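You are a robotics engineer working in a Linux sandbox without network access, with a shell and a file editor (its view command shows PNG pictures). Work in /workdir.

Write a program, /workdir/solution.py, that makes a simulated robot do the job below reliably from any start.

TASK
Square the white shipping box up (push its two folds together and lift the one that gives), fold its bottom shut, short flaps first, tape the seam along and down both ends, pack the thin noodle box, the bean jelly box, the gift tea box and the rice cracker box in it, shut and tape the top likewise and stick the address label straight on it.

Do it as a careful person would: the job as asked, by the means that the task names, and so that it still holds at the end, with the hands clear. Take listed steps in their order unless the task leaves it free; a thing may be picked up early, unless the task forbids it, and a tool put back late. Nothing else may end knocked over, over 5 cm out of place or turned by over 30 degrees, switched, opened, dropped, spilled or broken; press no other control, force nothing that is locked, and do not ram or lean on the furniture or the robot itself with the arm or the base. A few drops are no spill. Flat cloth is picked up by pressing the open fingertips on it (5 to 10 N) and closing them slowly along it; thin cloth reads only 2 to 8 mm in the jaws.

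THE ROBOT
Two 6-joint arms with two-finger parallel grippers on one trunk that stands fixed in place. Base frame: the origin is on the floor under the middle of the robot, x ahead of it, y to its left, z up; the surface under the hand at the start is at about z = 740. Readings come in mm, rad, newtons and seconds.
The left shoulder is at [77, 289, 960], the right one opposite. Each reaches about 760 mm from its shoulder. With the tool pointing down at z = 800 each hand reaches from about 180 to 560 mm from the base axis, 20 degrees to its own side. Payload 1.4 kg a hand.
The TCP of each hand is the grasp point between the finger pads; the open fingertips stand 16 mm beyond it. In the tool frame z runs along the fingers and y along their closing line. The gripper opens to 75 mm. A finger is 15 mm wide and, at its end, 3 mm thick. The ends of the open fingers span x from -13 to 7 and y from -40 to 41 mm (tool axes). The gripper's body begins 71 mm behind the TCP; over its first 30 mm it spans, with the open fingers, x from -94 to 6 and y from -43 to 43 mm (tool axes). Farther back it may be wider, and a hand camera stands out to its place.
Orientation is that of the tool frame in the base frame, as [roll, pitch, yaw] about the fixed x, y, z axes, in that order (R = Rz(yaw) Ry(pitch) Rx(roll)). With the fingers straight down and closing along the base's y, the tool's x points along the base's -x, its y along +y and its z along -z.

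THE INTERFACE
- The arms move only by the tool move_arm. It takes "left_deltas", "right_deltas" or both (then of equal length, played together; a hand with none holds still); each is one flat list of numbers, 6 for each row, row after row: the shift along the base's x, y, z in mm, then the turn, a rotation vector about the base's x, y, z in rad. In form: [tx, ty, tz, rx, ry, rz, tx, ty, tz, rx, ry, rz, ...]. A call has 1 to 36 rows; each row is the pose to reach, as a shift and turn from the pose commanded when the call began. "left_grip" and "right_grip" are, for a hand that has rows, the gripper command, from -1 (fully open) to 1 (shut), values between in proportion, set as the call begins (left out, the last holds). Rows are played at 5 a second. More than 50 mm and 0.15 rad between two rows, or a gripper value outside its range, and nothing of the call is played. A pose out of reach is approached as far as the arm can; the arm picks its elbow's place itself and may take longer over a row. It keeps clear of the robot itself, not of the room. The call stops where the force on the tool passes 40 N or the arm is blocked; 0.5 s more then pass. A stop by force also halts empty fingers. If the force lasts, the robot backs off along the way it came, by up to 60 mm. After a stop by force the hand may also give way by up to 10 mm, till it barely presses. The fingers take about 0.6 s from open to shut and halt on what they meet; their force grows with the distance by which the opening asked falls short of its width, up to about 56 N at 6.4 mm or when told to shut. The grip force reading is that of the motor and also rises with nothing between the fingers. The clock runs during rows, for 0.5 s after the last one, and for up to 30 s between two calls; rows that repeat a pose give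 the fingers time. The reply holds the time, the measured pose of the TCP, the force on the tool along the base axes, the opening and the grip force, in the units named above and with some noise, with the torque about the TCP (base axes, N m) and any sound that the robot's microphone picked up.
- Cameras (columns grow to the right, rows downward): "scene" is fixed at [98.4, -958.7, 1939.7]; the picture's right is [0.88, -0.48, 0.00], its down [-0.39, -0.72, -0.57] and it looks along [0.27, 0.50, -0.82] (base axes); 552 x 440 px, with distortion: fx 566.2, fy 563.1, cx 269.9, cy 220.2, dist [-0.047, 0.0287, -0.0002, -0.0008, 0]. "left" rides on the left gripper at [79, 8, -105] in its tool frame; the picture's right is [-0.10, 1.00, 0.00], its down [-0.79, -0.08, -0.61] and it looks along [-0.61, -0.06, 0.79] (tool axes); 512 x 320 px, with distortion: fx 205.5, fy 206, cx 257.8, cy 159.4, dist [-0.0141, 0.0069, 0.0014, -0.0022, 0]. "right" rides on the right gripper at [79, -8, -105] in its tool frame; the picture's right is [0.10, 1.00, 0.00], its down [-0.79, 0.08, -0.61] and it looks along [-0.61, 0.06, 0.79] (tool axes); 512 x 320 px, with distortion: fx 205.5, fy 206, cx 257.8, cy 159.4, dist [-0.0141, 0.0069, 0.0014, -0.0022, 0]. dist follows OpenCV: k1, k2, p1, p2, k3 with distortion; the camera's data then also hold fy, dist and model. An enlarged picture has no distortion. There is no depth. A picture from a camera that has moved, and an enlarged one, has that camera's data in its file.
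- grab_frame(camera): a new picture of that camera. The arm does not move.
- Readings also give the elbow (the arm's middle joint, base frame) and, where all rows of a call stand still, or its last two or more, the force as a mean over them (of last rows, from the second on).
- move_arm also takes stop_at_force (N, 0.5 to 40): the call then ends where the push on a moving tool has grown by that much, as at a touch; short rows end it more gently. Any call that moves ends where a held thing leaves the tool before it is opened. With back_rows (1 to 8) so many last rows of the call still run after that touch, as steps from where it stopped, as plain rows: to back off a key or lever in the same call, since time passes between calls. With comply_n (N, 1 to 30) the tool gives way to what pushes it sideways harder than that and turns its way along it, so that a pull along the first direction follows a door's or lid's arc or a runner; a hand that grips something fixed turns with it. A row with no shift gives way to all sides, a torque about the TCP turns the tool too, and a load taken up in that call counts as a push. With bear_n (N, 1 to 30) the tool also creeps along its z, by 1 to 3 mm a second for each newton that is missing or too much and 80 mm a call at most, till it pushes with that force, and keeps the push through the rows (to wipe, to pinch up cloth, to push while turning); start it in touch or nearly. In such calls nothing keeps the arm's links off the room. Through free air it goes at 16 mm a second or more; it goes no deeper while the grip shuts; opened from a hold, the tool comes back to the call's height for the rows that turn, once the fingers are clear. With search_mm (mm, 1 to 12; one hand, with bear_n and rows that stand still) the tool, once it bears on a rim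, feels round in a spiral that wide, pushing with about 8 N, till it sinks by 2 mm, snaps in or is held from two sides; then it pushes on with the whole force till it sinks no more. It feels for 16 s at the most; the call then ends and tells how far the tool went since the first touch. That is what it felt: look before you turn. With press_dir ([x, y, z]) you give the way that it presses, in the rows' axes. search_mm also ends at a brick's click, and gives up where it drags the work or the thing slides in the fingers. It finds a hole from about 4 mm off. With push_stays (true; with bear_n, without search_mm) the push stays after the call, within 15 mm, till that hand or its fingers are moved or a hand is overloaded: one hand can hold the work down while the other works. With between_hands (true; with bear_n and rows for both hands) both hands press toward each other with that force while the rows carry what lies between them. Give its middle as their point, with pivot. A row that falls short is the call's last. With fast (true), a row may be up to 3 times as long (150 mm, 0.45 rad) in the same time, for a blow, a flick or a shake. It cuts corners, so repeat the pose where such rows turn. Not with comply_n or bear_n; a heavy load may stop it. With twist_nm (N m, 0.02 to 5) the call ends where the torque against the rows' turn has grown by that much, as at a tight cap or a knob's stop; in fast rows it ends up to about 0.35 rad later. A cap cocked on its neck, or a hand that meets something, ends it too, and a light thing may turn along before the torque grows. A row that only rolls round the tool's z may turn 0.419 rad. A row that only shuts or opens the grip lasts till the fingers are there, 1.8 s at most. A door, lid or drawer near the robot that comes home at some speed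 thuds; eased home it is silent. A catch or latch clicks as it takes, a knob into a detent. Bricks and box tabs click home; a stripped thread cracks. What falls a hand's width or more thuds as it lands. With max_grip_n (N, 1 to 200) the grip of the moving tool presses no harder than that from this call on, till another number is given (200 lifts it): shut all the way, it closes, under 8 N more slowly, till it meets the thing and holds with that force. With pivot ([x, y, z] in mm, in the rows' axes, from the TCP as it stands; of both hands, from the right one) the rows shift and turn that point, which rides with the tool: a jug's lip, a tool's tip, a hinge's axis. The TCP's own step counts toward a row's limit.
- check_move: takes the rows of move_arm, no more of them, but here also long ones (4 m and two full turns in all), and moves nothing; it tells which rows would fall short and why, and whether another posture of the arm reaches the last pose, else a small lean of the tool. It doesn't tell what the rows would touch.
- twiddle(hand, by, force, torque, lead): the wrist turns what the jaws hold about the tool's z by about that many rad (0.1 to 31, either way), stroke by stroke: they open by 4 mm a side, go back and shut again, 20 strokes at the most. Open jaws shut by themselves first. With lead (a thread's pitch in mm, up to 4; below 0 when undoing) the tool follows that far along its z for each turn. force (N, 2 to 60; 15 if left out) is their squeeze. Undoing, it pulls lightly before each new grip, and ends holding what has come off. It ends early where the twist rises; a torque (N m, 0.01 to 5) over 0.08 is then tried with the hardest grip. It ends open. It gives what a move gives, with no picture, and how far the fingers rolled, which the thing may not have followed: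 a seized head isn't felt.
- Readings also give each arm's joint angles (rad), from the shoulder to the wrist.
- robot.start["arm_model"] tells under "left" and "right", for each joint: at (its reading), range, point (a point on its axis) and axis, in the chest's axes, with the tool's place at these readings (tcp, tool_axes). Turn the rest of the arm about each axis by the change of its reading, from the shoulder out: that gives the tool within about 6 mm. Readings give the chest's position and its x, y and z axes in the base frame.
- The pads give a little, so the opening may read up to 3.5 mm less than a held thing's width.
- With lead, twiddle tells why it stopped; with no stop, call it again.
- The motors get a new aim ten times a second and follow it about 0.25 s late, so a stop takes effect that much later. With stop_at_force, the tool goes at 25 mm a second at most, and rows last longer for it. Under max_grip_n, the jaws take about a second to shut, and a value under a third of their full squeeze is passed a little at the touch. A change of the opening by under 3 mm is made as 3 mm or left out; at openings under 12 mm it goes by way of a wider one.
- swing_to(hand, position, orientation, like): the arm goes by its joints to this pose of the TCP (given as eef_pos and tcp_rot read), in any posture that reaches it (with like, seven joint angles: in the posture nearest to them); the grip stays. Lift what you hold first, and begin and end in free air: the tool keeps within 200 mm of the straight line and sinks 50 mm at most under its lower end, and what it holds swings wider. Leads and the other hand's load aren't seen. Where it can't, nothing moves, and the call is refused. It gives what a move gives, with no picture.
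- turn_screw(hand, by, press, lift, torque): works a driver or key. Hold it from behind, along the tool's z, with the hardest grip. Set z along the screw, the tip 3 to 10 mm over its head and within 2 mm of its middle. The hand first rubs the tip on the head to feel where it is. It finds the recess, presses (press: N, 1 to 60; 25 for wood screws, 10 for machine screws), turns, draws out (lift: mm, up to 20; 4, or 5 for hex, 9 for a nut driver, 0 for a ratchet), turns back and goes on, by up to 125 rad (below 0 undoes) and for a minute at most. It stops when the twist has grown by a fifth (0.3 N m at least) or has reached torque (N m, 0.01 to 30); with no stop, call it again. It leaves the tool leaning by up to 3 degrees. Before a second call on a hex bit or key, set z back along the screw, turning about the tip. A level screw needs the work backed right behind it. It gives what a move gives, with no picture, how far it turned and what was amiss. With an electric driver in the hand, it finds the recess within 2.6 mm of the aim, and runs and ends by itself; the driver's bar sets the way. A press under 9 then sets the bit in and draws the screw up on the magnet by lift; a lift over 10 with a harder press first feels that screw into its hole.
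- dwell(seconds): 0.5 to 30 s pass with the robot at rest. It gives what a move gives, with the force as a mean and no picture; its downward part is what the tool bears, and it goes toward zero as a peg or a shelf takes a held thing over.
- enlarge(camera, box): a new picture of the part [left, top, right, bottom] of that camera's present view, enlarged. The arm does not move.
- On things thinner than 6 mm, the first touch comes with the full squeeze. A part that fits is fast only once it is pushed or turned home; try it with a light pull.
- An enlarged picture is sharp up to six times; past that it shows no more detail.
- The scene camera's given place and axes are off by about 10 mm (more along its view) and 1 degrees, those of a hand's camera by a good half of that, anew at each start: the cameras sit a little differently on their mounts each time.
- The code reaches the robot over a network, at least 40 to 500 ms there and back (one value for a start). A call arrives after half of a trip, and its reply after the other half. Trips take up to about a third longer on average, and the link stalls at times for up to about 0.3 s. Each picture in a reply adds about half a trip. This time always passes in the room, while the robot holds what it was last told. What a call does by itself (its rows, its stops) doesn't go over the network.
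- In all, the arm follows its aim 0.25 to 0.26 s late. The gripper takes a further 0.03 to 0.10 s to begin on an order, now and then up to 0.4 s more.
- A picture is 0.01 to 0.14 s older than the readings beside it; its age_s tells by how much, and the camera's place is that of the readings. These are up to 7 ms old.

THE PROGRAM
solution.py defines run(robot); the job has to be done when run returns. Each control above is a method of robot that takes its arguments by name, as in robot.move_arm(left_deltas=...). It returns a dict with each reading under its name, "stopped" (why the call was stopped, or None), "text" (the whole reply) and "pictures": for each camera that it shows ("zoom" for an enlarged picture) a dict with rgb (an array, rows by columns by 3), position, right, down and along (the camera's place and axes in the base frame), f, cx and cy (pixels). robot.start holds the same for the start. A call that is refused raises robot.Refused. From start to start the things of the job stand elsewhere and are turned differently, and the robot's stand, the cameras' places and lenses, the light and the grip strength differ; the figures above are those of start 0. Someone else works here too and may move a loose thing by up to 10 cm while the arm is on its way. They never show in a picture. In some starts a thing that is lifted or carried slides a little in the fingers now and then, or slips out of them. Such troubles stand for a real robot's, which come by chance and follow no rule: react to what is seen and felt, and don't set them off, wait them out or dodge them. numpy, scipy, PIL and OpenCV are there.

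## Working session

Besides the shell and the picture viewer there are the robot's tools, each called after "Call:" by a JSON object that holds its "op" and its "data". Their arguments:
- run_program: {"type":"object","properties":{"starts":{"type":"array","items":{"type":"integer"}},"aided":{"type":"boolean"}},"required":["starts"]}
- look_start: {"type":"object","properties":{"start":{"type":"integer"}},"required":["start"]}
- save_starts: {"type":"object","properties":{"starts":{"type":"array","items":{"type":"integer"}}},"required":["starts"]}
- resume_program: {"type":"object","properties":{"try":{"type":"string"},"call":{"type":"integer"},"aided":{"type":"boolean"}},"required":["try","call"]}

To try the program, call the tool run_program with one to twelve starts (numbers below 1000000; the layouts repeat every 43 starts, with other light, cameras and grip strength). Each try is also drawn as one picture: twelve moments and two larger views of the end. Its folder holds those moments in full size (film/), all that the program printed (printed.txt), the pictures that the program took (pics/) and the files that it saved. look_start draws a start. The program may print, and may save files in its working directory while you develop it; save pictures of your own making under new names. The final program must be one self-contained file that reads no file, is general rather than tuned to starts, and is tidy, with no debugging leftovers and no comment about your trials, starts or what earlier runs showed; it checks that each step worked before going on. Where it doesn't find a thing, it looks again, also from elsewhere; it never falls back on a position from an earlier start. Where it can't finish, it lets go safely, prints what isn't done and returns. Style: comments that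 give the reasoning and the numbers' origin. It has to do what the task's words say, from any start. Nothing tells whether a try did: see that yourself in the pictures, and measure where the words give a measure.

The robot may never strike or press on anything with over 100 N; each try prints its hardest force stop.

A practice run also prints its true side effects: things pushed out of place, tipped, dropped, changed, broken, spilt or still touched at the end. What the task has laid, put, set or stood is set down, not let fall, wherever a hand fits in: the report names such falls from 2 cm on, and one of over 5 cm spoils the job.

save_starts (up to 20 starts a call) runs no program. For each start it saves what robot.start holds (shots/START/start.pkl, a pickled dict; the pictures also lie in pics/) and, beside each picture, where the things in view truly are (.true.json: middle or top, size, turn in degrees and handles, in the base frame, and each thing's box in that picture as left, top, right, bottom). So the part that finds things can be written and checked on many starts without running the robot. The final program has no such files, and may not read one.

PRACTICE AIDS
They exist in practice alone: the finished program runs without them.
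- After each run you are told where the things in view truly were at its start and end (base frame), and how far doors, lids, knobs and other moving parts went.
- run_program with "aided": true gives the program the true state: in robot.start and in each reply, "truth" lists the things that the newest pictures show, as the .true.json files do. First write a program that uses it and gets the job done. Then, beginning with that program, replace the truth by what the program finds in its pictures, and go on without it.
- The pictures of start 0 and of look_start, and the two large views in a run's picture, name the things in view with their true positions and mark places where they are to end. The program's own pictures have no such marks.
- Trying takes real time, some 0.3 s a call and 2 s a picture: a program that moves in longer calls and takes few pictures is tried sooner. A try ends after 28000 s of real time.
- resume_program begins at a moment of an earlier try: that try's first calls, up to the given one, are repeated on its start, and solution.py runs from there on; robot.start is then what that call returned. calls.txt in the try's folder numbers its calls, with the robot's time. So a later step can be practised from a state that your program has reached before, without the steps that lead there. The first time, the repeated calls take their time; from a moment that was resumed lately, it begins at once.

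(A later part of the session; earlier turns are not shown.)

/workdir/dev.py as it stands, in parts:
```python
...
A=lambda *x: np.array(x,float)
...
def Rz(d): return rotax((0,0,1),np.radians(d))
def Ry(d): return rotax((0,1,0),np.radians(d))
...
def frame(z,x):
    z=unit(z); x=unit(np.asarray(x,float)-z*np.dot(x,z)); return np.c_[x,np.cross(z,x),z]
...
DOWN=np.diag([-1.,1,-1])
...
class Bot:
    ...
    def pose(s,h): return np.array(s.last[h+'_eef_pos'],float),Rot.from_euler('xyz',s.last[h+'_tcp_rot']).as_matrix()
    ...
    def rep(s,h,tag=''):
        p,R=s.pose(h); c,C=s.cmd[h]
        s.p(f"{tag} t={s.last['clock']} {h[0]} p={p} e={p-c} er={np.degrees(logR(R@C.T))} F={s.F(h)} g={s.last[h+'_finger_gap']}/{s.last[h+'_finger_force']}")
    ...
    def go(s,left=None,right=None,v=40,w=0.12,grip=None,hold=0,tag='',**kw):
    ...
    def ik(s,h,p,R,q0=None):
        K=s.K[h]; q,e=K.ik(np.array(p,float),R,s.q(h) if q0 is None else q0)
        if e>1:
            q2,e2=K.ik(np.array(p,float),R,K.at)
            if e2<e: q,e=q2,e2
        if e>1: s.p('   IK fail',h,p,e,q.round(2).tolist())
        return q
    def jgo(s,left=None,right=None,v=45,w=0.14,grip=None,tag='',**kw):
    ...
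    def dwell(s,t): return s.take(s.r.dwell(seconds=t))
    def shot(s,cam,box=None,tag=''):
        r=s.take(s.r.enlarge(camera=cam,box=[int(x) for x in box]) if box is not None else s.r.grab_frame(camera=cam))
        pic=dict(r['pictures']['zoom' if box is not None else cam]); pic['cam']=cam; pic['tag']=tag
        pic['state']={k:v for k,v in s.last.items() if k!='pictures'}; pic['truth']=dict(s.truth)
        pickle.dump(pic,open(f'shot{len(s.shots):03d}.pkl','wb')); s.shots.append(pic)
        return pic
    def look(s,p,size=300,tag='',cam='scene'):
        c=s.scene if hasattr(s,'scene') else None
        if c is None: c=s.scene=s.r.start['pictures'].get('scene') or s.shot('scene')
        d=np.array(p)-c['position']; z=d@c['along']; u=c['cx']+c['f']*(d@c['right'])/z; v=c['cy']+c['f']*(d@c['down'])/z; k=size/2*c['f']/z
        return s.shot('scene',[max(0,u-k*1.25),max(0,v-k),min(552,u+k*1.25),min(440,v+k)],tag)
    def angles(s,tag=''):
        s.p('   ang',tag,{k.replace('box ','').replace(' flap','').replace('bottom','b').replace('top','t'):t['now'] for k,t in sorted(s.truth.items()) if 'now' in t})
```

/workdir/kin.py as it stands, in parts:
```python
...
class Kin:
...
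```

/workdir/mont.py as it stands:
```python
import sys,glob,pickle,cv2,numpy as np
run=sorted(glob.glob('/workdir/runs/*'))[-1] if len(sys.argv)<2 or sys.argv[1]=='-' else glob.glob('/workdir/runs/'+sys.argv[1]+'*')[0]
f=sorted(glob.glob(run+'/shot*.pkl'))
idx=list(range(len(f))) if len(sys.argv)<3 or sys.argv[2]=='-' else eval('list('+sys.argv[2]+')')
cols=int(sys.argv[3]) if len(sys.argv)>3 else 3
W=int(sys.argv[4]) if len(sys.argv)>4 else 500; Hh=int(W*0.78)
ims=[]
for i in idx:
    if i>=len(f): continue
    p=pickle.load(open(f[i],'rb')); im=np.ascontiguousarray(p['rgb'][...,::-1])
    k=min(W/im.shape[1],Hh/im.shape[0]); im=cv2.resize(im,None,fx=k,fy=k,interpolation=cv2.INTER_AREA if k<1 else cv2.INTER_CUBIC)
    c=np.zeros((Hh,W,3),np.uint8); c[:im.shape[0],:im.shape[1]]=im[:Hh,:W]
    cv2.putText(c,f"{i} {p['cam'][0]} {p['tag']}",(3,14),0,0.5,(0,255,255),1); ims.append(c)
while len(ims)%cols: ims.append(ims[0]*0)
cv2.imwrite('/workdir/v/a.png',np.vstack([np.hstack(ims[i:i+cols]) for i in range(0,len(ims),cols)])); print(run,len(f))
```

View /workdir/v/a.png

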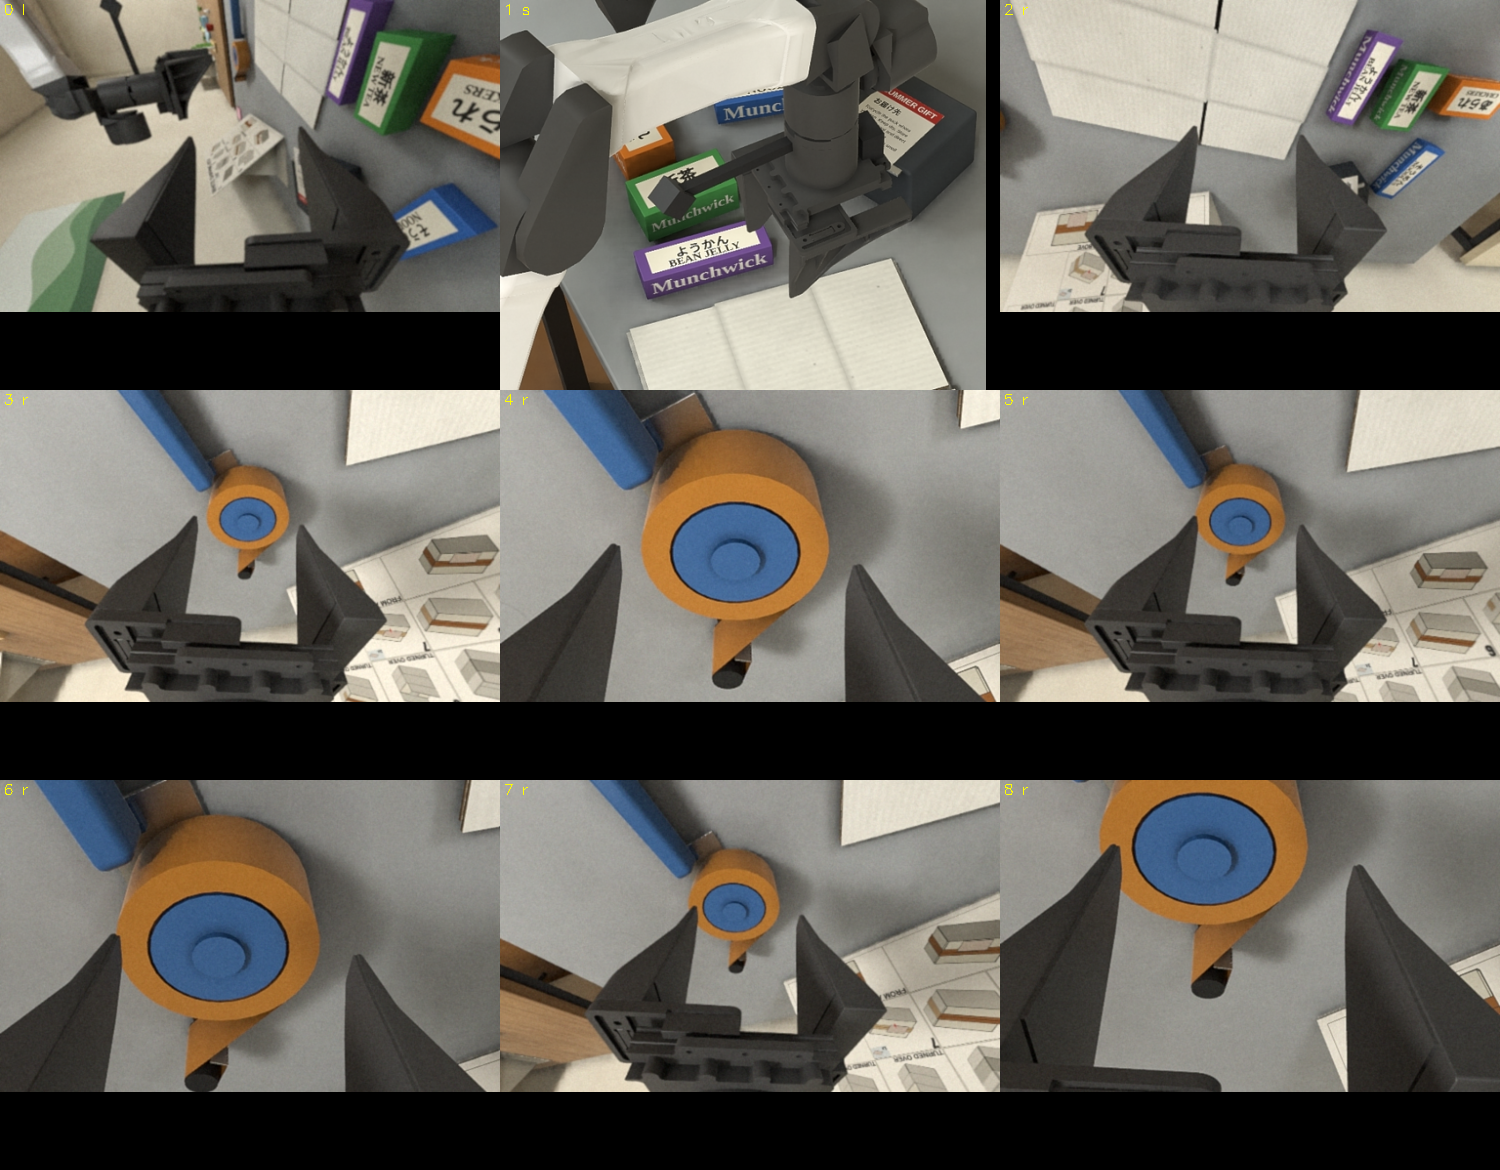

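```bash
cd /workdir; cat > reach.py <<'EOF'
from dev import *
s0=pickle.load(open('/workdir/shots/0/start.pkl','rb'))
K={h:Kin(s0['arm_model'][h],np.array(s0['chest position'])) for h in H}
if __name__=='__main__':
  k=K['right']
  for tilt in (-20,0,15,30,45,60,75,90):
    out=[]
    for z in (750,800,850,900,950,1000,1050):
        ok=[]; q=k.at
        for r in range(100,800,10):
            qq,e=k.ik(A(60+r,-300,z),Ry(-tilt)@DOWN,q)
            if e<1: ok.append(r); q=qq
        out.append((z,min(ok),max(ok)) if ok else (z,))
    print(tilt,out)
EOF
python3 reach.py
```

```text
-20 [(750, 100, 400), (800, 100, 390), (850, 100, 370), (900, 100, 330), (950, 100, 260), (1000,), (1050,)]
0 [(750, 100, 490), (800, 100, 480), (850, 100, 470), (900, 100, 450), (950, 100, 410), (1000, 100, 350), (1050,)]
15 [(750, 120, 550), (800, 100, 550), (850, 100, 540), (900, 100, 520), (950, 100, 500), (1000, 100, 460), (1050, 120, 410)]
30 [(750, 190, 610), (800, 150, 610), (850, 100, 600), (900, 100, 590), (950, 100, 570), (1000, 100, 540), (1050, 100, 500)]
45 [(750, 250, 670), (800, 240, 670), (850, 140, 660), (900, 110, 650), (950, 100, 640), (1000, 100, 610), (1050, 100, 580)]
60 [(750, 330, 720), (800, 300, 720), (850, 280, 720), (900, 180, 710), (950, 160, 700), (1000, 110, 680), (1050, 100, 660)]
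75 [(750, 470, 740), (800, 420, 750), (850, 340, 750), (900, 320, 750), (950, 220, 740), (1000, 190, 730), (1050, 150, 720)]
90 [(750, 590, 750), (800, 560, 760), (850, 530, 770), (900, 470, 770), (950, 340, 770), (1000, 240, 770), (1050, 220, 760)]
```

```bash
cd /workdir; cat >> dev.py <<'EOF'
CAM={'left':A(79,8,-105),'right':A(79,-8,-105)}
BASE={'left':A(60,300,0),'right':A(60,-300,0)}
def radial(h,p,tilt,roll=0):
    """tool leaning outward by tilt from straight down, in the arm's own plane"""
    d=np.array(p)-BASE[h]; return Rz(np.degrees(np.arctan2(d[1],d[0])))@Ry(-tilt)@DOWN@Rz(roll)
def proj(c,p):
    d=np.array(p,float)-c['position']; z=d@c['along']
    return np.stack([c['cx']+c['f']*(d@c['right'])/z,c['cy']+c.get('fy',c['f'])*(d@c['down'])/z],-1)
def ray(c,uv):
    uv=np.array(uv,float).reshape(-1,2)
    x=np.c_[(uv[:,0]-c['cx'])/c['f'],(uv[:,1]-c['cy'])/c.get('fy',c['f'])]
    if 'dist' in c: x=cv2.undistortPoints(x[:,None],np.eye(3),np.array(c['dist']))[:,0]
    return x[:,:1]*c['right']+x[:,1:]*c['down']+c['along']
def onz(c,uv,z):
    d=ray(c,uv); return c['position']+d*((z-c['position'][2])/d[:,2])[:,None]
def hzoom(b,h,p,size,tag=''):
    t,R=b.pose(h); sg=1 if h=='left' else -1
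    c=dict(position=t+R@CAM[h],right=R@A(-0.1*sg,0.995,0),down=R@A(-0.787,-0.078*sg,-0.612),along=R@A(-0.609,-0.061*sg,0.791),f=205.5,cx=257.8,cy=159.4)
    u,v=proj(c,p); k=size/2*c['f']/((np.array(p)-c['position'])@c['along'])
    return b.shot(h,[max(0,u-1.6*k),max(0,v-k),min(512,u+1.6*k),min(320,v+k)],tag)
EOF
cat > solution.py <<'EOF'
import sys; sys.path.insert(0,'/workdir')
from dev import *
def run(robot):
    b=Bot(robot); head=A(585,-640,770)
    for p,tilt,roll in (([560,-610,900],40,0),([590,-640,850],50,0),([570,-600,850],45,-80),([560,-660,850],45,80),([520,-560,850],35,0)):
        b.jgo(right=(p,radial('right',p,tilt,roll)))
        b.shot('right'); hzoom(b,'right',head,130)
    p=[400,-640,900]; b.jgo(right=(p,radial('right',p,15,0))); b.shot('right')
    b.look([590,-640,770],120)
EOF
```

```text
(no output)
```

Call:
{"op": "run_program", "data": {"starts": [0], "aided": true}}

```text
start 0: the program ran to its end; ended at 21 s after 18 calls; force stops 0; side effects: none; picture: runs/005_start0/film.png
truly, at the start (base frame, mm): white shipping box middle [407.0, -203.0, 742.0], turned -99.0 degrees; thin noodle box middle [559.0, 148.0, 754.0], turned -15.0 degrees; white shipping box inside top [363.0, -196.0, 828.0], turned -99.0 degrees; bean jelly box middle [393.0, -26.0, 755.0], turned -8.0 degrees; gift tea box middle [407.0, 55.0, 760.0], turned -1.0 degrees; rice cracker box middle [396.0, 154.0, 760.0], turned -90.0 degrees; address label middle [597.0, -10.0, 815.0], turned -67.0 degrees; white shipping box left bottom flap middle [324.0, -154.0, 749.0], turned to 0.0 degrees (shut 90.0, open 0.0); white shipping box front bottom flap middle [315.0, -188.0, 742.0], turned to 0.0 degrees (shut 90.0, open 0.0); white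 shipping box left wall middle [413.0, -168.0, 749.0], turned to 2.0 degrees (shut 90.0, open 0.0); white shipping box back bottom flap middle [287.0, -355.0, 752.0], turned to 0.0 degrees (shut 90.0, open 0.0); white shipping box back wall middle [380.0, -371.0, 752.0], turned to 178.0 degrees (shut 90.0, open 0.0); white shipping box left top flap middle [502.0, -183.0, 749.0], turned to 0.0 degrees (shut 90.0, open 0.0); white shipping box front top flap middle [500.0, -218.0, 742.0], turned to 0.0 degrees (shut 90.0, open 0.0); white shipping box right bottom flap middle [285.0, -391.0, 745.0], turned to -0.0 degrees (shut 90.0, open 0.0); white shipping box right wall middle [374.0, -405.0, 745.0], turned to 2.0 degrees (shut 90.0, open 0.0)
truly, at the end (base frame, mm): white shipping box middle [407.0, -203.0, 742.0], turned -99.0 degrees; thin noodle box middle [559.0, 148.0, 754.0], turned -15.0 degrees; white shipping box inside top [363.0, -196.0, 828.0], turned -99.0 degrees; bean jelly box middle [393.0, -26.0, 755.0], turned -8.0 degrees; gift tea box middle [407.0, 55.0, 760.0], turned -1.0 degrees; rice cracker box middle [396.0, 154.0, 760.0], turned -90.0 degrees; address label middle [597.0, -10.0, 815.0], turned -67.0 degrees; blue tape gun middle [460.0, -657.0, 769.0], turned 2.0 degrees; white shipping box right top flap middle [463.0, -420.0, 745.0], turned to -0.0 degrees (shut 90.0, open 0.0); white shipping box right wall middle [374.0, -405.0, 745.0], turned to 2.0 degrees (shut 90.0, open 0.0); white shipping box back top flap middle [472.0, -386.0, 752.0], turned to 0.0 degrees (shut 90.0, open 0.0); white shipping box back wall middle [380.0, -371.0, 752.0], turned to 178.0 degrees (shut 90.0, open 0.0); white shipping box right bottom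 flap middle [285.0, -391.0, 745.0], turned to -0.0 degrees (shut 90.0, open 0.0); white shipping box back bottom flap middle [287.0, -355.0, 752.0], turned to 0.0 degrees (shut 90.0, open 0.0); white shipping box left bottom flap middle [324.0, -154.0, 749.0], turned to 0.0 degrees (shut 90.0, open 0.0); white shipping box left wall middle [413.0, -168.0, 749.0], turned to 2.0 degrees (shut 90.0, open 0.0)
truly, parts that move: white shipping box left bottom flap turns from 90 (shut) to 0 (open) degrees: 0 at the start, 0 to 0 on the way, 0 at the end; white shipping box front bottom flap turns from 90 (shut) to 0 (open) degrees: 0 at the start, 0 to 0 on the way, 0 at the end; white shipping box left wall turns from 90 (shut) to 0 (open) degrees: 2 at the start, 2 to 2 on the way, 2 at the end; white shipping box back bottom flap turns from 90 (shut) to 0 (open) degrees: 0 at the start, 0 to 0 on the way, 0 at the end; white shipping box back wall turns from 90 (shut) to 0 (open) degrees: 178 at the start, 178 to 178 on the way, 178 at the end; white shipping box left top flap turns from 90 (shut) to 0 (open) degrees: 0 at the start, 0 to 0 on the way, 0 at the end; white shipping box front top flap turns from 90 (shut) to 0 (open) degrees: 0 at the start, 0 to 0 on the way, 0 at the end; white shipping box right bottom flap turns from 90 (shut) to 0 (open) degrees: -0 at the start, -0 to -0 on the way, -0 at the end
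```

```bash
cd /workdir; cat $(ls -d runs/* | tail -1)/log.txt; python3 mont.py
```

```text
 t=3.2 r p=[ 560.2 -608.5  900.2] e=[0.2 1.5 0.2] er=[ 0.2 -0.2 -0.1] F=[ 2.1 -0.4  1.2] g=74.9/0.1
 t=5.0 r p=[ 592.6 -636.5  853.2] e=[2.6 3.5 3.2] er=[ 0.  -0.4  0.3] F=[2.1 0.  1.8] g=74.9/0.1
 t=8.5 r p=[ 568.9 -600.7  845.2] e=[-1.1 -0.7 -4.8] er=[ 0.5  0.2 -0.3] F=[ 3.4 -1.4 -0.3] g=74.9/0.1
 t=14.1 r p=[ 561.2 -659.4  853.5] e=[1.2 0.6 3.5] er=[-0.4 -0.2  0.4] F=[ 3.5 -2.   1.1] g=74.9/0.0
 t=17.6 r p=[ 519.6 -562.8  848.2] e=[-0.4 -2.8 -1.8] er=[ 0.2 -0.1 -0.2] F=[ 5.2 -3.4 -0.6] g=74.9/0.0
 t=20.1 r p=[ 402.2 -639.5  901.4] e=[2.2 0.5 1.4] er=[-0.1 -0.3  0.1] F=[-8.3  7.5 -2.4] g=74.9/0.0
/workdir/runs/005_start0 12
```

View /workdir/v/a.png

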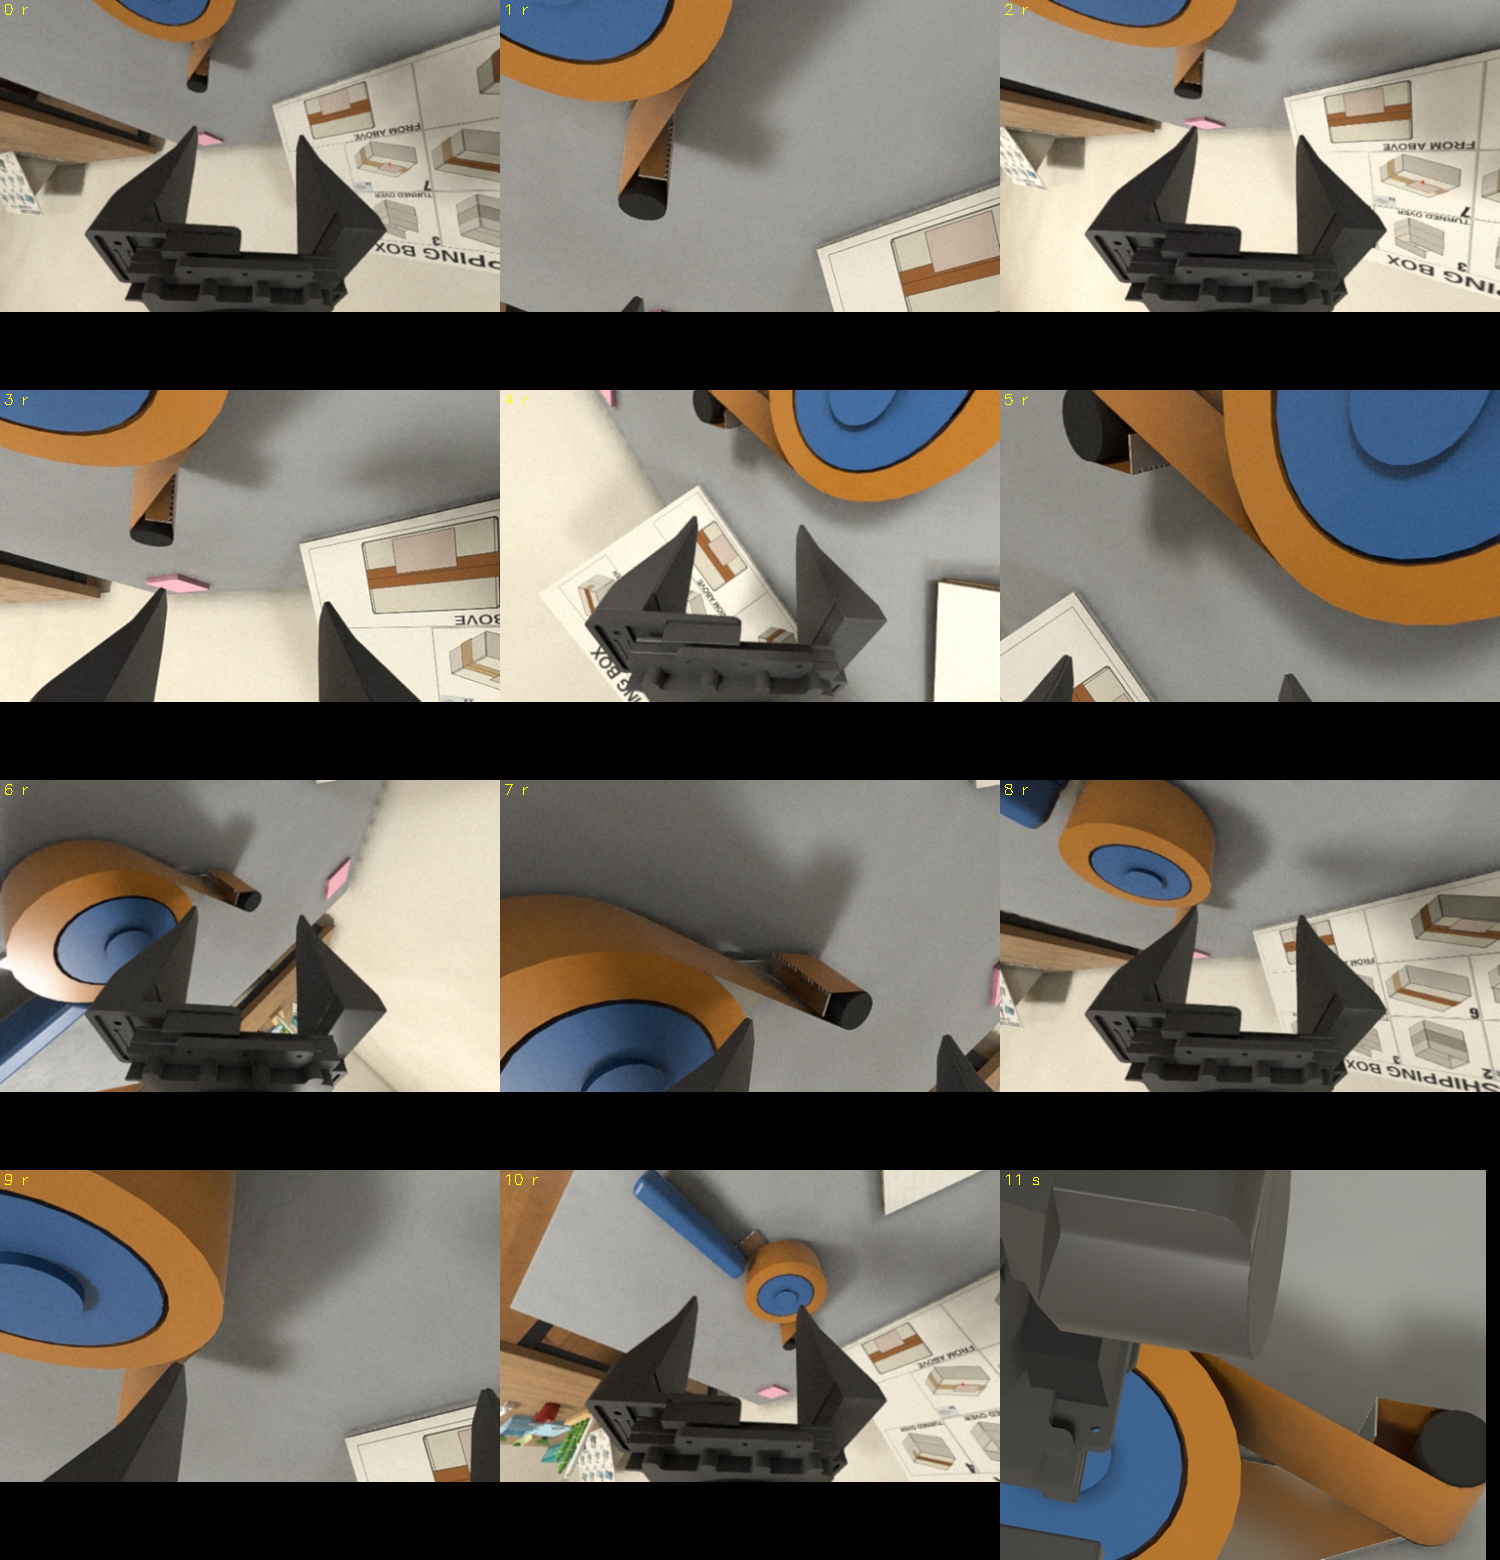

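```bash
cd /workdir; cat > rect.py <<'EOF'
from dev import *
def loadpic(f):
    c=json.load(open(f.replace('.png','.json'))); c={k:(np.array(v) if isinstance(v,list) else v) for k,v in c.items()}; c['rgb']=cv2.imread(f)[...,::-1]; return c
def rect(c,o,ex,ey,xr,yr,k=3,grid=20):
    X,Y=np.meshgrid(np.arange(xr[0],xr[1],1/k),np.arange(yr[1],yr[0],-1/k))
    P=np.array(o)+X[...,None]*np.array(ex)+Y[...,None]*np.array(ey)
    uv=proj(c,P).astype(np.float32)
    im=cv2.remap(np.ascontiguousarray(c['rgb'][...,::-1]),uv[...,0],uv[...,1],cv2.INTER_CUBIC)
    if grid:
        for x in range(int(np.ceil(xr[0]/grid))*grid,xr[1],grid):
            cv2.putText(im,str(x),(int((x-xr[0])*k),10),0,0.33,(0,255,255),1)
            for y in range(int(np.ceil(yr[0]/grid))*grid,yr[1],grid): cv2.circle(im,(int((x-xr[0])*k),int((yr[1]-y)*k)),1,(0,255,0),-1)
        for y in range(int(np.ceil(yr[0]/grid))*grid,yr[1],grid): cv2.putText(im,str(y),(0,int((yr[1]-y)*k)),0,0.33,(0,255,255),1)
    return im
if __name__=='__main__':
    c=loadpic('runs/002_start0/pics/006_zoom.png'); R=Rz(2)
    cv2.imwrite('v/a.png',np.vstack([rect(c,[460,-657,z],R[:,0],R[:,1],(-180,190),(-80,90),3.4) for z in (793,742)]))
EOF
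python3 rect.py
```

```text
(no output)
```

View /workdir/v/a.png

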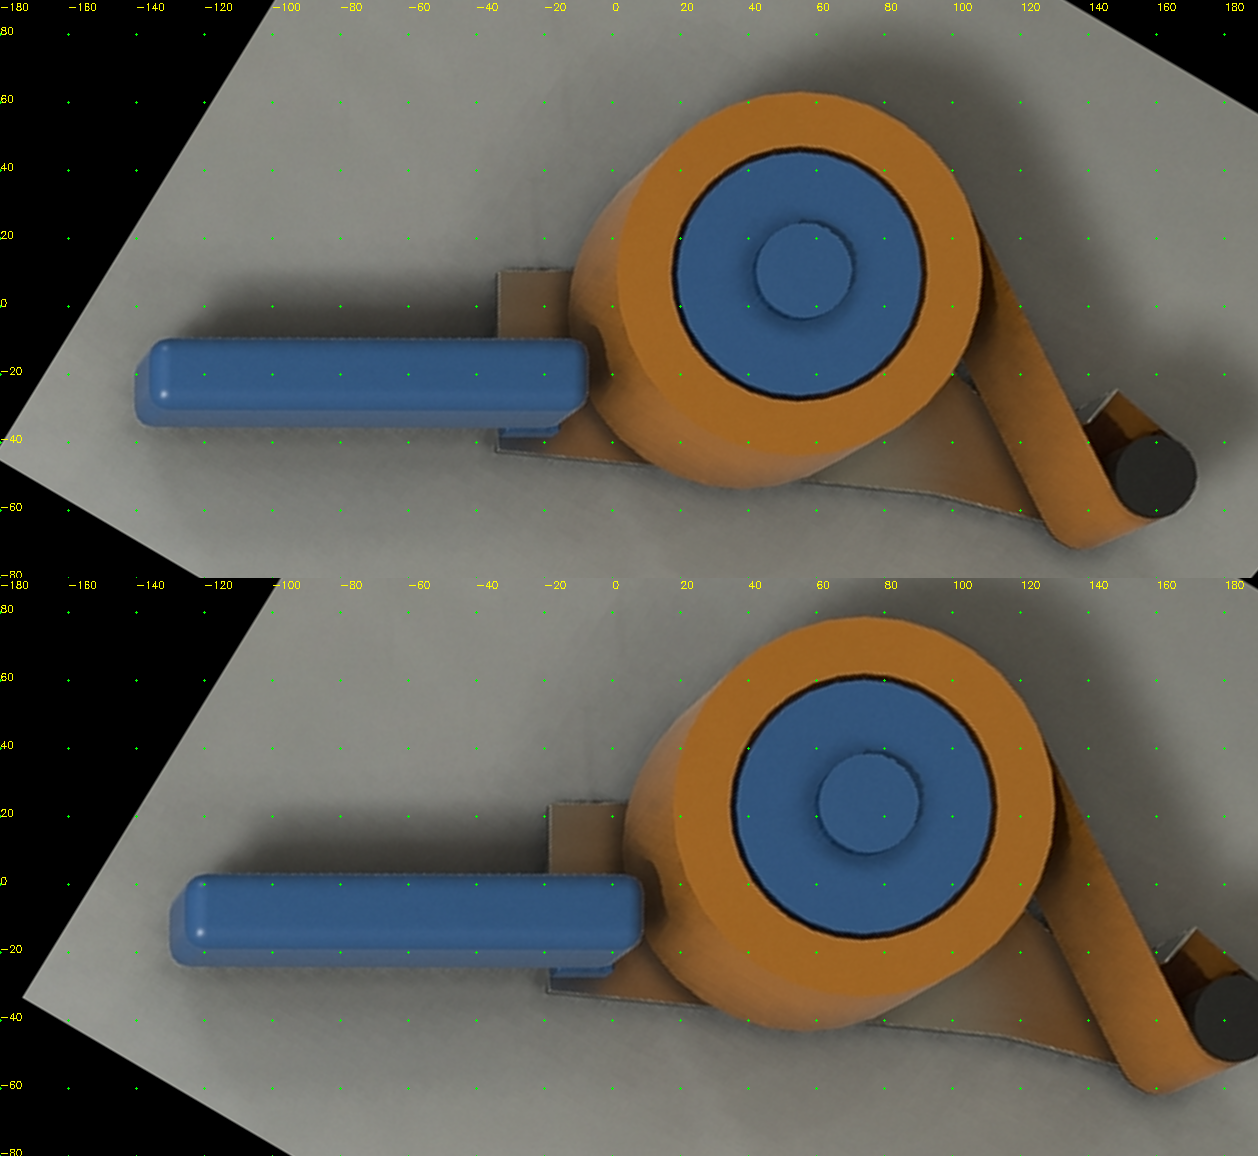

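```bash
cd /workdir
cat > solution.py <<'EOF'
import sys; sys.path.insert(0,'/workdir')
from dev import *
def run(robot):
    b=Bot(robot); t=b.truth['box']; Rb=Rz(t['yaw']); u,v=Rb[:,0],Rb[:,1]; Z=A(0,0,1)
    O=A(*t['centre'][:2],740)-120*u
    RL=frame(np.sin(np.radians(38))*u-np.cos(np.radians(38))*Z,-v)
    RR=frame(-np.sin(np.radians(25))*u-np.cos(np.radians(25))*Z,-v)
    tcp=lambda p,R:(p-16*R[:,2],R)
    b.jgo(left=tcp(O-12*u+80*Z,RL),right=tcp(O+430*u+80*Z,RR),grip={'left':1,'right':1})
    b.go(left=tcp(O-12*u+25*Z,RL),right=tcp(O+430*u+25*Z,RR))
    b.shot('left'); b.shot('right'); b.shot('scene')
    b.go(left=tcp(O-12*u-20*Z,RL),v=4,stop_at_force=5,tag='touch')
    b.go(right=tcp(O+430*u-20*Z,RR),v=4,stop_at_force=5,tag='touch')
    pl,pr=b.pose('left')[0],b.pose('right')[0]
    b.p('tips',pl+16*RL[:,2],pr+16*RR[:,2])
    b.go(left=(pl+10*u,RL),v=4)
    b.go(right=(pr-50*u,RR),v=3,stop_at_force=8,tag='push')
    b.shot('scene'); b.angles()
    pr=b.pose('right')[0]; b.p('tips',pr+16*RR[:,2]-O,(pr+16*RR[:,2]-O)@u)
    def arc(a): 
        r=174+np.interp(a,[0,10,50],[-3,-4,-18]); return (pr+(r*np.cos(np.radians(a))-174)*u+r*np.sin(np.radians(a))*Z,RR)
    for a0,a1 in ((0,10),(10,30),(30,60),(60,90)):
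        b.go(right=[arc(a) for a in np.arange(a0+2,a1+1,2)],tag=f'arc{a1}'); b.shot('scene'); b.angles(); b.rep('left')
    for a in (75,60,45):
        b.go(right=arc(a),v=10); b.shot('scene'); b.angles(f'back{a}')
    b.dwell(5); b.shot('scene'); b.angles('later')
EOF
```

```text
(no output)
```

Call:
{"op": "run_program", "data": {"starts": [0], "aided": true}}

```text
start 0: the program ran to its end; ended at 35 s after 26 calls; force stops 0; side effects: none; picture: runs/006_start0/film.png
truly, at the start (base frame, mm): white shipping box middle [407.0, -203.0, 742.0], turned -99.0 degrees; thin noodle box middle [559.0, 148.0, 754.0], turned -15.0 degrees; white shipping box inside top [363.0, -196.0, 828.0], turned -99.0 degrees; bean jelly box middle [393.0, -26.0, 755.0], turned -8.0 degrees; gift tea box middle [407.0, 55.0, 760.0], turned -1.0 degrees; rice cracker box middle [396.0, 154.0, 760.0], turned -90.0 degrees; address label middle [597.0, -10.0, 815.0], turned -67.0 degrees; white shipping box left bottom flap middle [324.0, -154.0, 749.0], turned to 0.0 degrees (shut 90.0, open 0.0); white shipping box front bottom flap middle [315.0, -188.0, 742.0], turned to 0.0 degrees (shut 90.0, open 0.0); white shipping box left wall middle [413.0, -168.0, 749.0], turned to 2.0 degrees (shut 90.0, open 0.0); white shipping box back bottom flap middle [287.0, -355.0, 752.0], turned to 0.0 degrees (shut 90.0, open 0.0); white shipping box back wall middle [380.0, -371.0, 752.0], turned to 178.0 degrees (shut 90.0, open 0.0); white shipping box left top flap middle [502.0, -183.0, 749.0], turned to 0.0 degrees (shut 90.0, open 0.0); white shipping box front top flap middle [500.0, -218.0, 742.0], turned to 0.0 degrees (shut 90.0, open 0.0); white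 shipping box right bottom flap middle [285.0, -391.0, 745.0], turned to -0.0 degrees (shut 90.0, open 0.0); white shipping box right wall middle [374.0, -405.0, 745.0], turned to 2.0 degrees (shut 90.0, open 0.0)
truly, at the end (base frame, mm): white shipping box middle [407.0, -203.0, 742.0], turned -99.0 degrees; thin noodle box middle [559.0, 148.0, 754.0], turned -15.0 degrees; white shipping box inside top [363.0, -196.0, 828.0], turned -99.0 degrees; bean jelly box middle [471.0, -24.0, 755.0], turned -8.0 degrees; gift tea box middle [407.0, 55.0, 760.0], turned -1.0 degrees; rice cracker box middle [396.0, 154.0, 760.0], turned -90.0 degrees; address label middle [597.0, -10.0, 815.0], turned -67.0 degrees; white shipping box left wall middle [413.0, -168.0, 749.0], turned to 2.0 degrees (shut 90.0, open 0.0); white shipping box left bottom flap middle [324.0, -154.0, 749.0], turned to 0.0 degrees (shut 90.0, open 0.0); white shipping box left top flap middle [502.0, -183.0, 749.0], turned to 0.0 degrees (shut 90.0, open 0.0); white shipping box right wall middle [374.0, -405.0, 745.0], turned to 2.0 degrees (shut 90.0, open 0.0); white shipping box back wall middle [380.0, -371.0, 752.0], turned to 178.0 degrees (shut 90.0, open 0.0); white shipping box front bottom flap middle [315.0, -188.0, 742.0], turned to 0.0 degrees (shut 90.0, open 0.0); white shipping box front top flap middle [500.0, -218.0, 742.0], turned to 0.0 degrees (shut 90.0, open 0.0); white shipping box right top flap middle [463.0, -420.0, 745.0], turned to -0.0 degrees (shut 90.0, open 0.0); white shipping box right bottom flap middle [285.0, -391.0, 745.0], turned to -0.0 degrees (shut 90.0, open 0.0)
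truly, parts that move: white shipping box left bottom flap turns from 90 (shut) to 0 (open) degrees: 0 at the start, 0 to 0 on the way, 0 at the end; white shipping box front bottom flap turns from 90 (shut) to 0 (open) degrees: 0 at the start, 0 to 0 on the way, 0 at the end; white shipping box left wall turns from 90 (shut) to 0 (open) degrees: 2 at the start, 2 to 2 on the way, 2 at the end; white shipping box back bottom flap turns from 90 (shut) to 0 (open) degrees: 0 at the start, 0 to 0 on the way, 0 at the end; white shipping box back wall turns from 90 (shut) to 0 (open) degrees: 178 at the start, 178 to 178 on the way, 178 at the end; white shipping box left top flap turns from 90 (shut) to 0 (open) degrees: 0 at the start, 0 to 0 on the way, 0 at the end; white shipping box front top flap turns from 90 (shut) to 0 (open) degrees: 0 at the start, 0 to 0 on the way, 0 at the end; white shipping box right bottom flap turns from 90 (shut) to 0 (open) degrees: -0 at the start, -0 to -0 on the way, -0 at the end
```

```bash
cd /workdir; cat $(ls -d runs/* | tail -1)/log.txt; python3 mont.py - - 4 400
```

```text
 t=2.5 l p=[429.2 -63.7 835.4] e=[ 0.  -0.8  2.8] er=[ 0.2 -0.3  0.1] F=[-0.2 -1.2  0.7] g=0.0/42.1
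 t=2.5 r p=[ 358.9 -517.3  836.6] e=[ 1.5 -1.4  2.1] er=[-0.6 -0.  -0. ] F=[-5.7  7.1  1.4] g=0.0/41.9
 t=3.6 l p=[428.8 -63.  786.3] e=[-0.4 -0.1  8.7] er=[-0.1 -0.2  0. ] F=[ 0.  -0.8  3.8] g=0.0/42.1
 t=3.6 r p=[ 358.7 -517.9  780.8] e=[ 1.3 -2.   1.3] er=[-0.5  0.1  0. ] F=[ 1.7 -1.3  1.6] g=0.0/42.1
   ! stopped in row 2 (left hand): the force on the tool changed by as much as was asked; the commanded pose now lies on the row's line, as far along as the tool got ["stopped in row 2 (left hand): the force on the tool changed by as much as was asked; the commanded pose now lies on the row's line, as far along as the tool got"]
touch t=5.6 l p=[427.7 -63.1 786.6] e=[0. 0. 0.] er=[0. 0. 0.] F=[ 2.7 -1.7  0.4] g=0.0/42.4
   ! stopped in row 4 (right hand): the force on the tool changed by as much as was asked; the commanded pose now lies on the row's line, as far along as the tool got ["stopped in row 4 (right hand): the force on the tool changed by as much as was asked; the commanded pose now lies on the row's line, as far along as the tool got"]
touch t=7.0 r p=[ 358.1 -518.5  774.8] e=[0. 0. 0.] er=[0. 0. 0.] F=[ 1.6 -1.  -1.6] g=0.0/41.8
tips [425.9 -73.2 774.6] [ 359.2 -511.8  760.3]
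 t=8.3 l p=[425.6 -72.4 790.1] e=[-0.2  1.   2.9] er=[-0.3 -0.1  0. ] F=[-2.8  2.7  0.6] g=0.0/42.0
   ! stopped in row 3 (right hand): the force on the tool changed by as much as was asked; the commanded pose now lies on the row's line, as far along as the tool got ["stopped in row 3 (right hand): the force on the tool changed by as much as was asked; the commanded pose now lies on the row's line, as far along as the tool got"]
push t=9.5 r p=[ 357.3 -516.3  775.3] e=[0. 0. 0.] er=[0. 0. 0.] F=[-0.4  1.2 -1.4] g=0.0/42.1
   ang  {'back b': 0.0, 'back t': 0.0, 'back wall': 178.0, 'front b': 0.0, 'front t': 0.0, 'left b': 0.0, 'left t': 0.0, 'left wall': 2.0, 'right b': -0.0, 'right t': -0.0, 'right wall': 2.0}
tips [ -67.4 -425.1   20.8] 430.45565783310485
arc10 t=11.6 r p=[ 357.9 -511.1  803.2] e=[-0.4 -1.3 -1.6] er=[-0.2  0.1  0. ] F=[-2.  -0.3 -1.4] g=0.0/42.6
   ang  {'back b': 0.0, 'back t': 0.0, 'back wall': 178.0, 'front b': 0.0, 'front t': 0.0, 'left b': 0.0, 'left t': 0.0, 'left wall': 2.0, 'right b': -0.0, 'right t': -0.0, 'right wall': 2.0}
 t=11.6 l p=[426.2 -72.2 790.5] e=[0.4 1.2 3.3] er=[-0.3 -0.1  0. ] F=[-0.2  0.4 -0.6] g=0.0/41.9
arc30 t=14.6 r p=[ 363.1 -487.2  856.3] e=[ 0.7 -3.3 -0.5] er=[-0.3 -0.2  0.1] F=[ 2.7 -2.2 -2.2] g=0.0/42.3
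   ang  {'back b': 0.0, 'back t': 0.0, 'back wall': 178.0, 'front b': 0.0, 'front t': 0.0, 'left b': 0.0, 'left t': 0.0, 'left wall': 2.0, 'right b': -0.0, 'right t': -0.0, 'right wall': 2.0}
 t=14.6 l p=[426.2 -72.1 790.5] e=[0.4 1.3 3.3] er=[-0.3 -0.1  0. ] F=[ 0.8 -1.4  0.1] g=0.0/42.0
arc60 t=18.6 r p=[ 374.5 -425.   910.2] e=[ 2.2 -3.5 -0.2] er=[-0.3 -0.4  0.2] F=[ 2.1 -2.6  0.3] g=0.0/42.2
   ang  {'back b': 0.0, 'back t': 0.0, 'back wall': 178.0, 'front b': 0.0, 'front t': 0.0, 'left b': 0.0, 'left t': 0.0, 'left wall': 2.0, 'right b': -0.0, 'right t': -0.0, 'right wall': 2.0}
 t=18.6 l p=[426.1 -72.2 790.5] e=[0.3 1.2 3.3] er=[-0.3 -0.1  0. ] F=[-0.8  0.5 -0.3] g=0.0/41.9
arc90 t=22.6 r p=[ 385.5 -347.9  931.7] e=[ 1.  -3.5  0.4] er=[-0.3  0.2  0.2] F=[ 0.7 -1.4  0.5] g=0.0/42.3
   ang  {'back b': 0.0, 'back t': 0.0, 'back wall': 178.0, 'front b': 0.0, 'front t': 0.0, 'left b': 0.0, 'left t': 0.0, 'left wall': 2.0, 'right b': -0.0, 'right t': -0.0, 'right wall': 2.0}
 t=22.6 l p=[426.1 -72.2 790.5] e=[0.3 1.2 3.3] er=[-0.3 -0.1  0. ] F=[ 0.3 -0.2  0.1] g=0.0/42.6
 t=24.7 r p=[ 379.5 -384.4  928. ] e=[ 1.3 -0.1  2. ] er=[-0.1 -0.5 -0. ] F=[-5.   1.8 -0.9] g=0.0/42.4
   ang back75 {'back b': 0.0, 'back t': 0.0, 'back wall': 178.0, 'front b': 0.0, 'front t': 0.0, 'left b': 0.0, 'left t': 0.0, 'left wall': 2.0, 'right b': -0.0, 'right t': -0.0, 'right wall': 2.0}
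 t=26.7 r p=[ 374.5 -420.6  913.1] e=[2.2 0.9 2.7] er=[ 0.2 -0.7 -0.1] F=[-2.1  1.5 -0.3] g=0.0/42.5
   ang back60 {'back b': 0.0, 'back t': 0.0, 'back wall': 178.0, 'front b': 0.0, 'front t': 0.0, 'left b': 0.0, 'left t': 0.0, 'left wall': 2.0, 'right b': -0.0, 'right t': -0.0, 'right wall': 2.0}
 t=28.8 r p=[ 367.7 -452.7  890.5] e=[0.6 1.9 3.7] er=[ 0.4 -0.3 -0.1] F=[-1.9  0.8  0.5] g=0.0/42.3
   ang back45 {'back b': 0.0, 'back t': 0.0, 'back wall': 178.0, 'front b': 0.0, 'front t': 0.0, 'left b': 0.0, 'left t': 0.0, 'left wall': 2.0, 'right b': -0.0, 'right t': -0.0, 'right wall': 2.0}
   ang later {'back b': 0.0, 'back t': 0.0, 'back wall': 178.0, 'front b': 0.0, 'front t': 0.0, 'left b': 0.0, 'left t': 0.0, 'left wall': 2.0, 'right b': -0.0, 'right t': -0.0, 'right wall': 2.0}
/workdir/runs/006_start0 12
```

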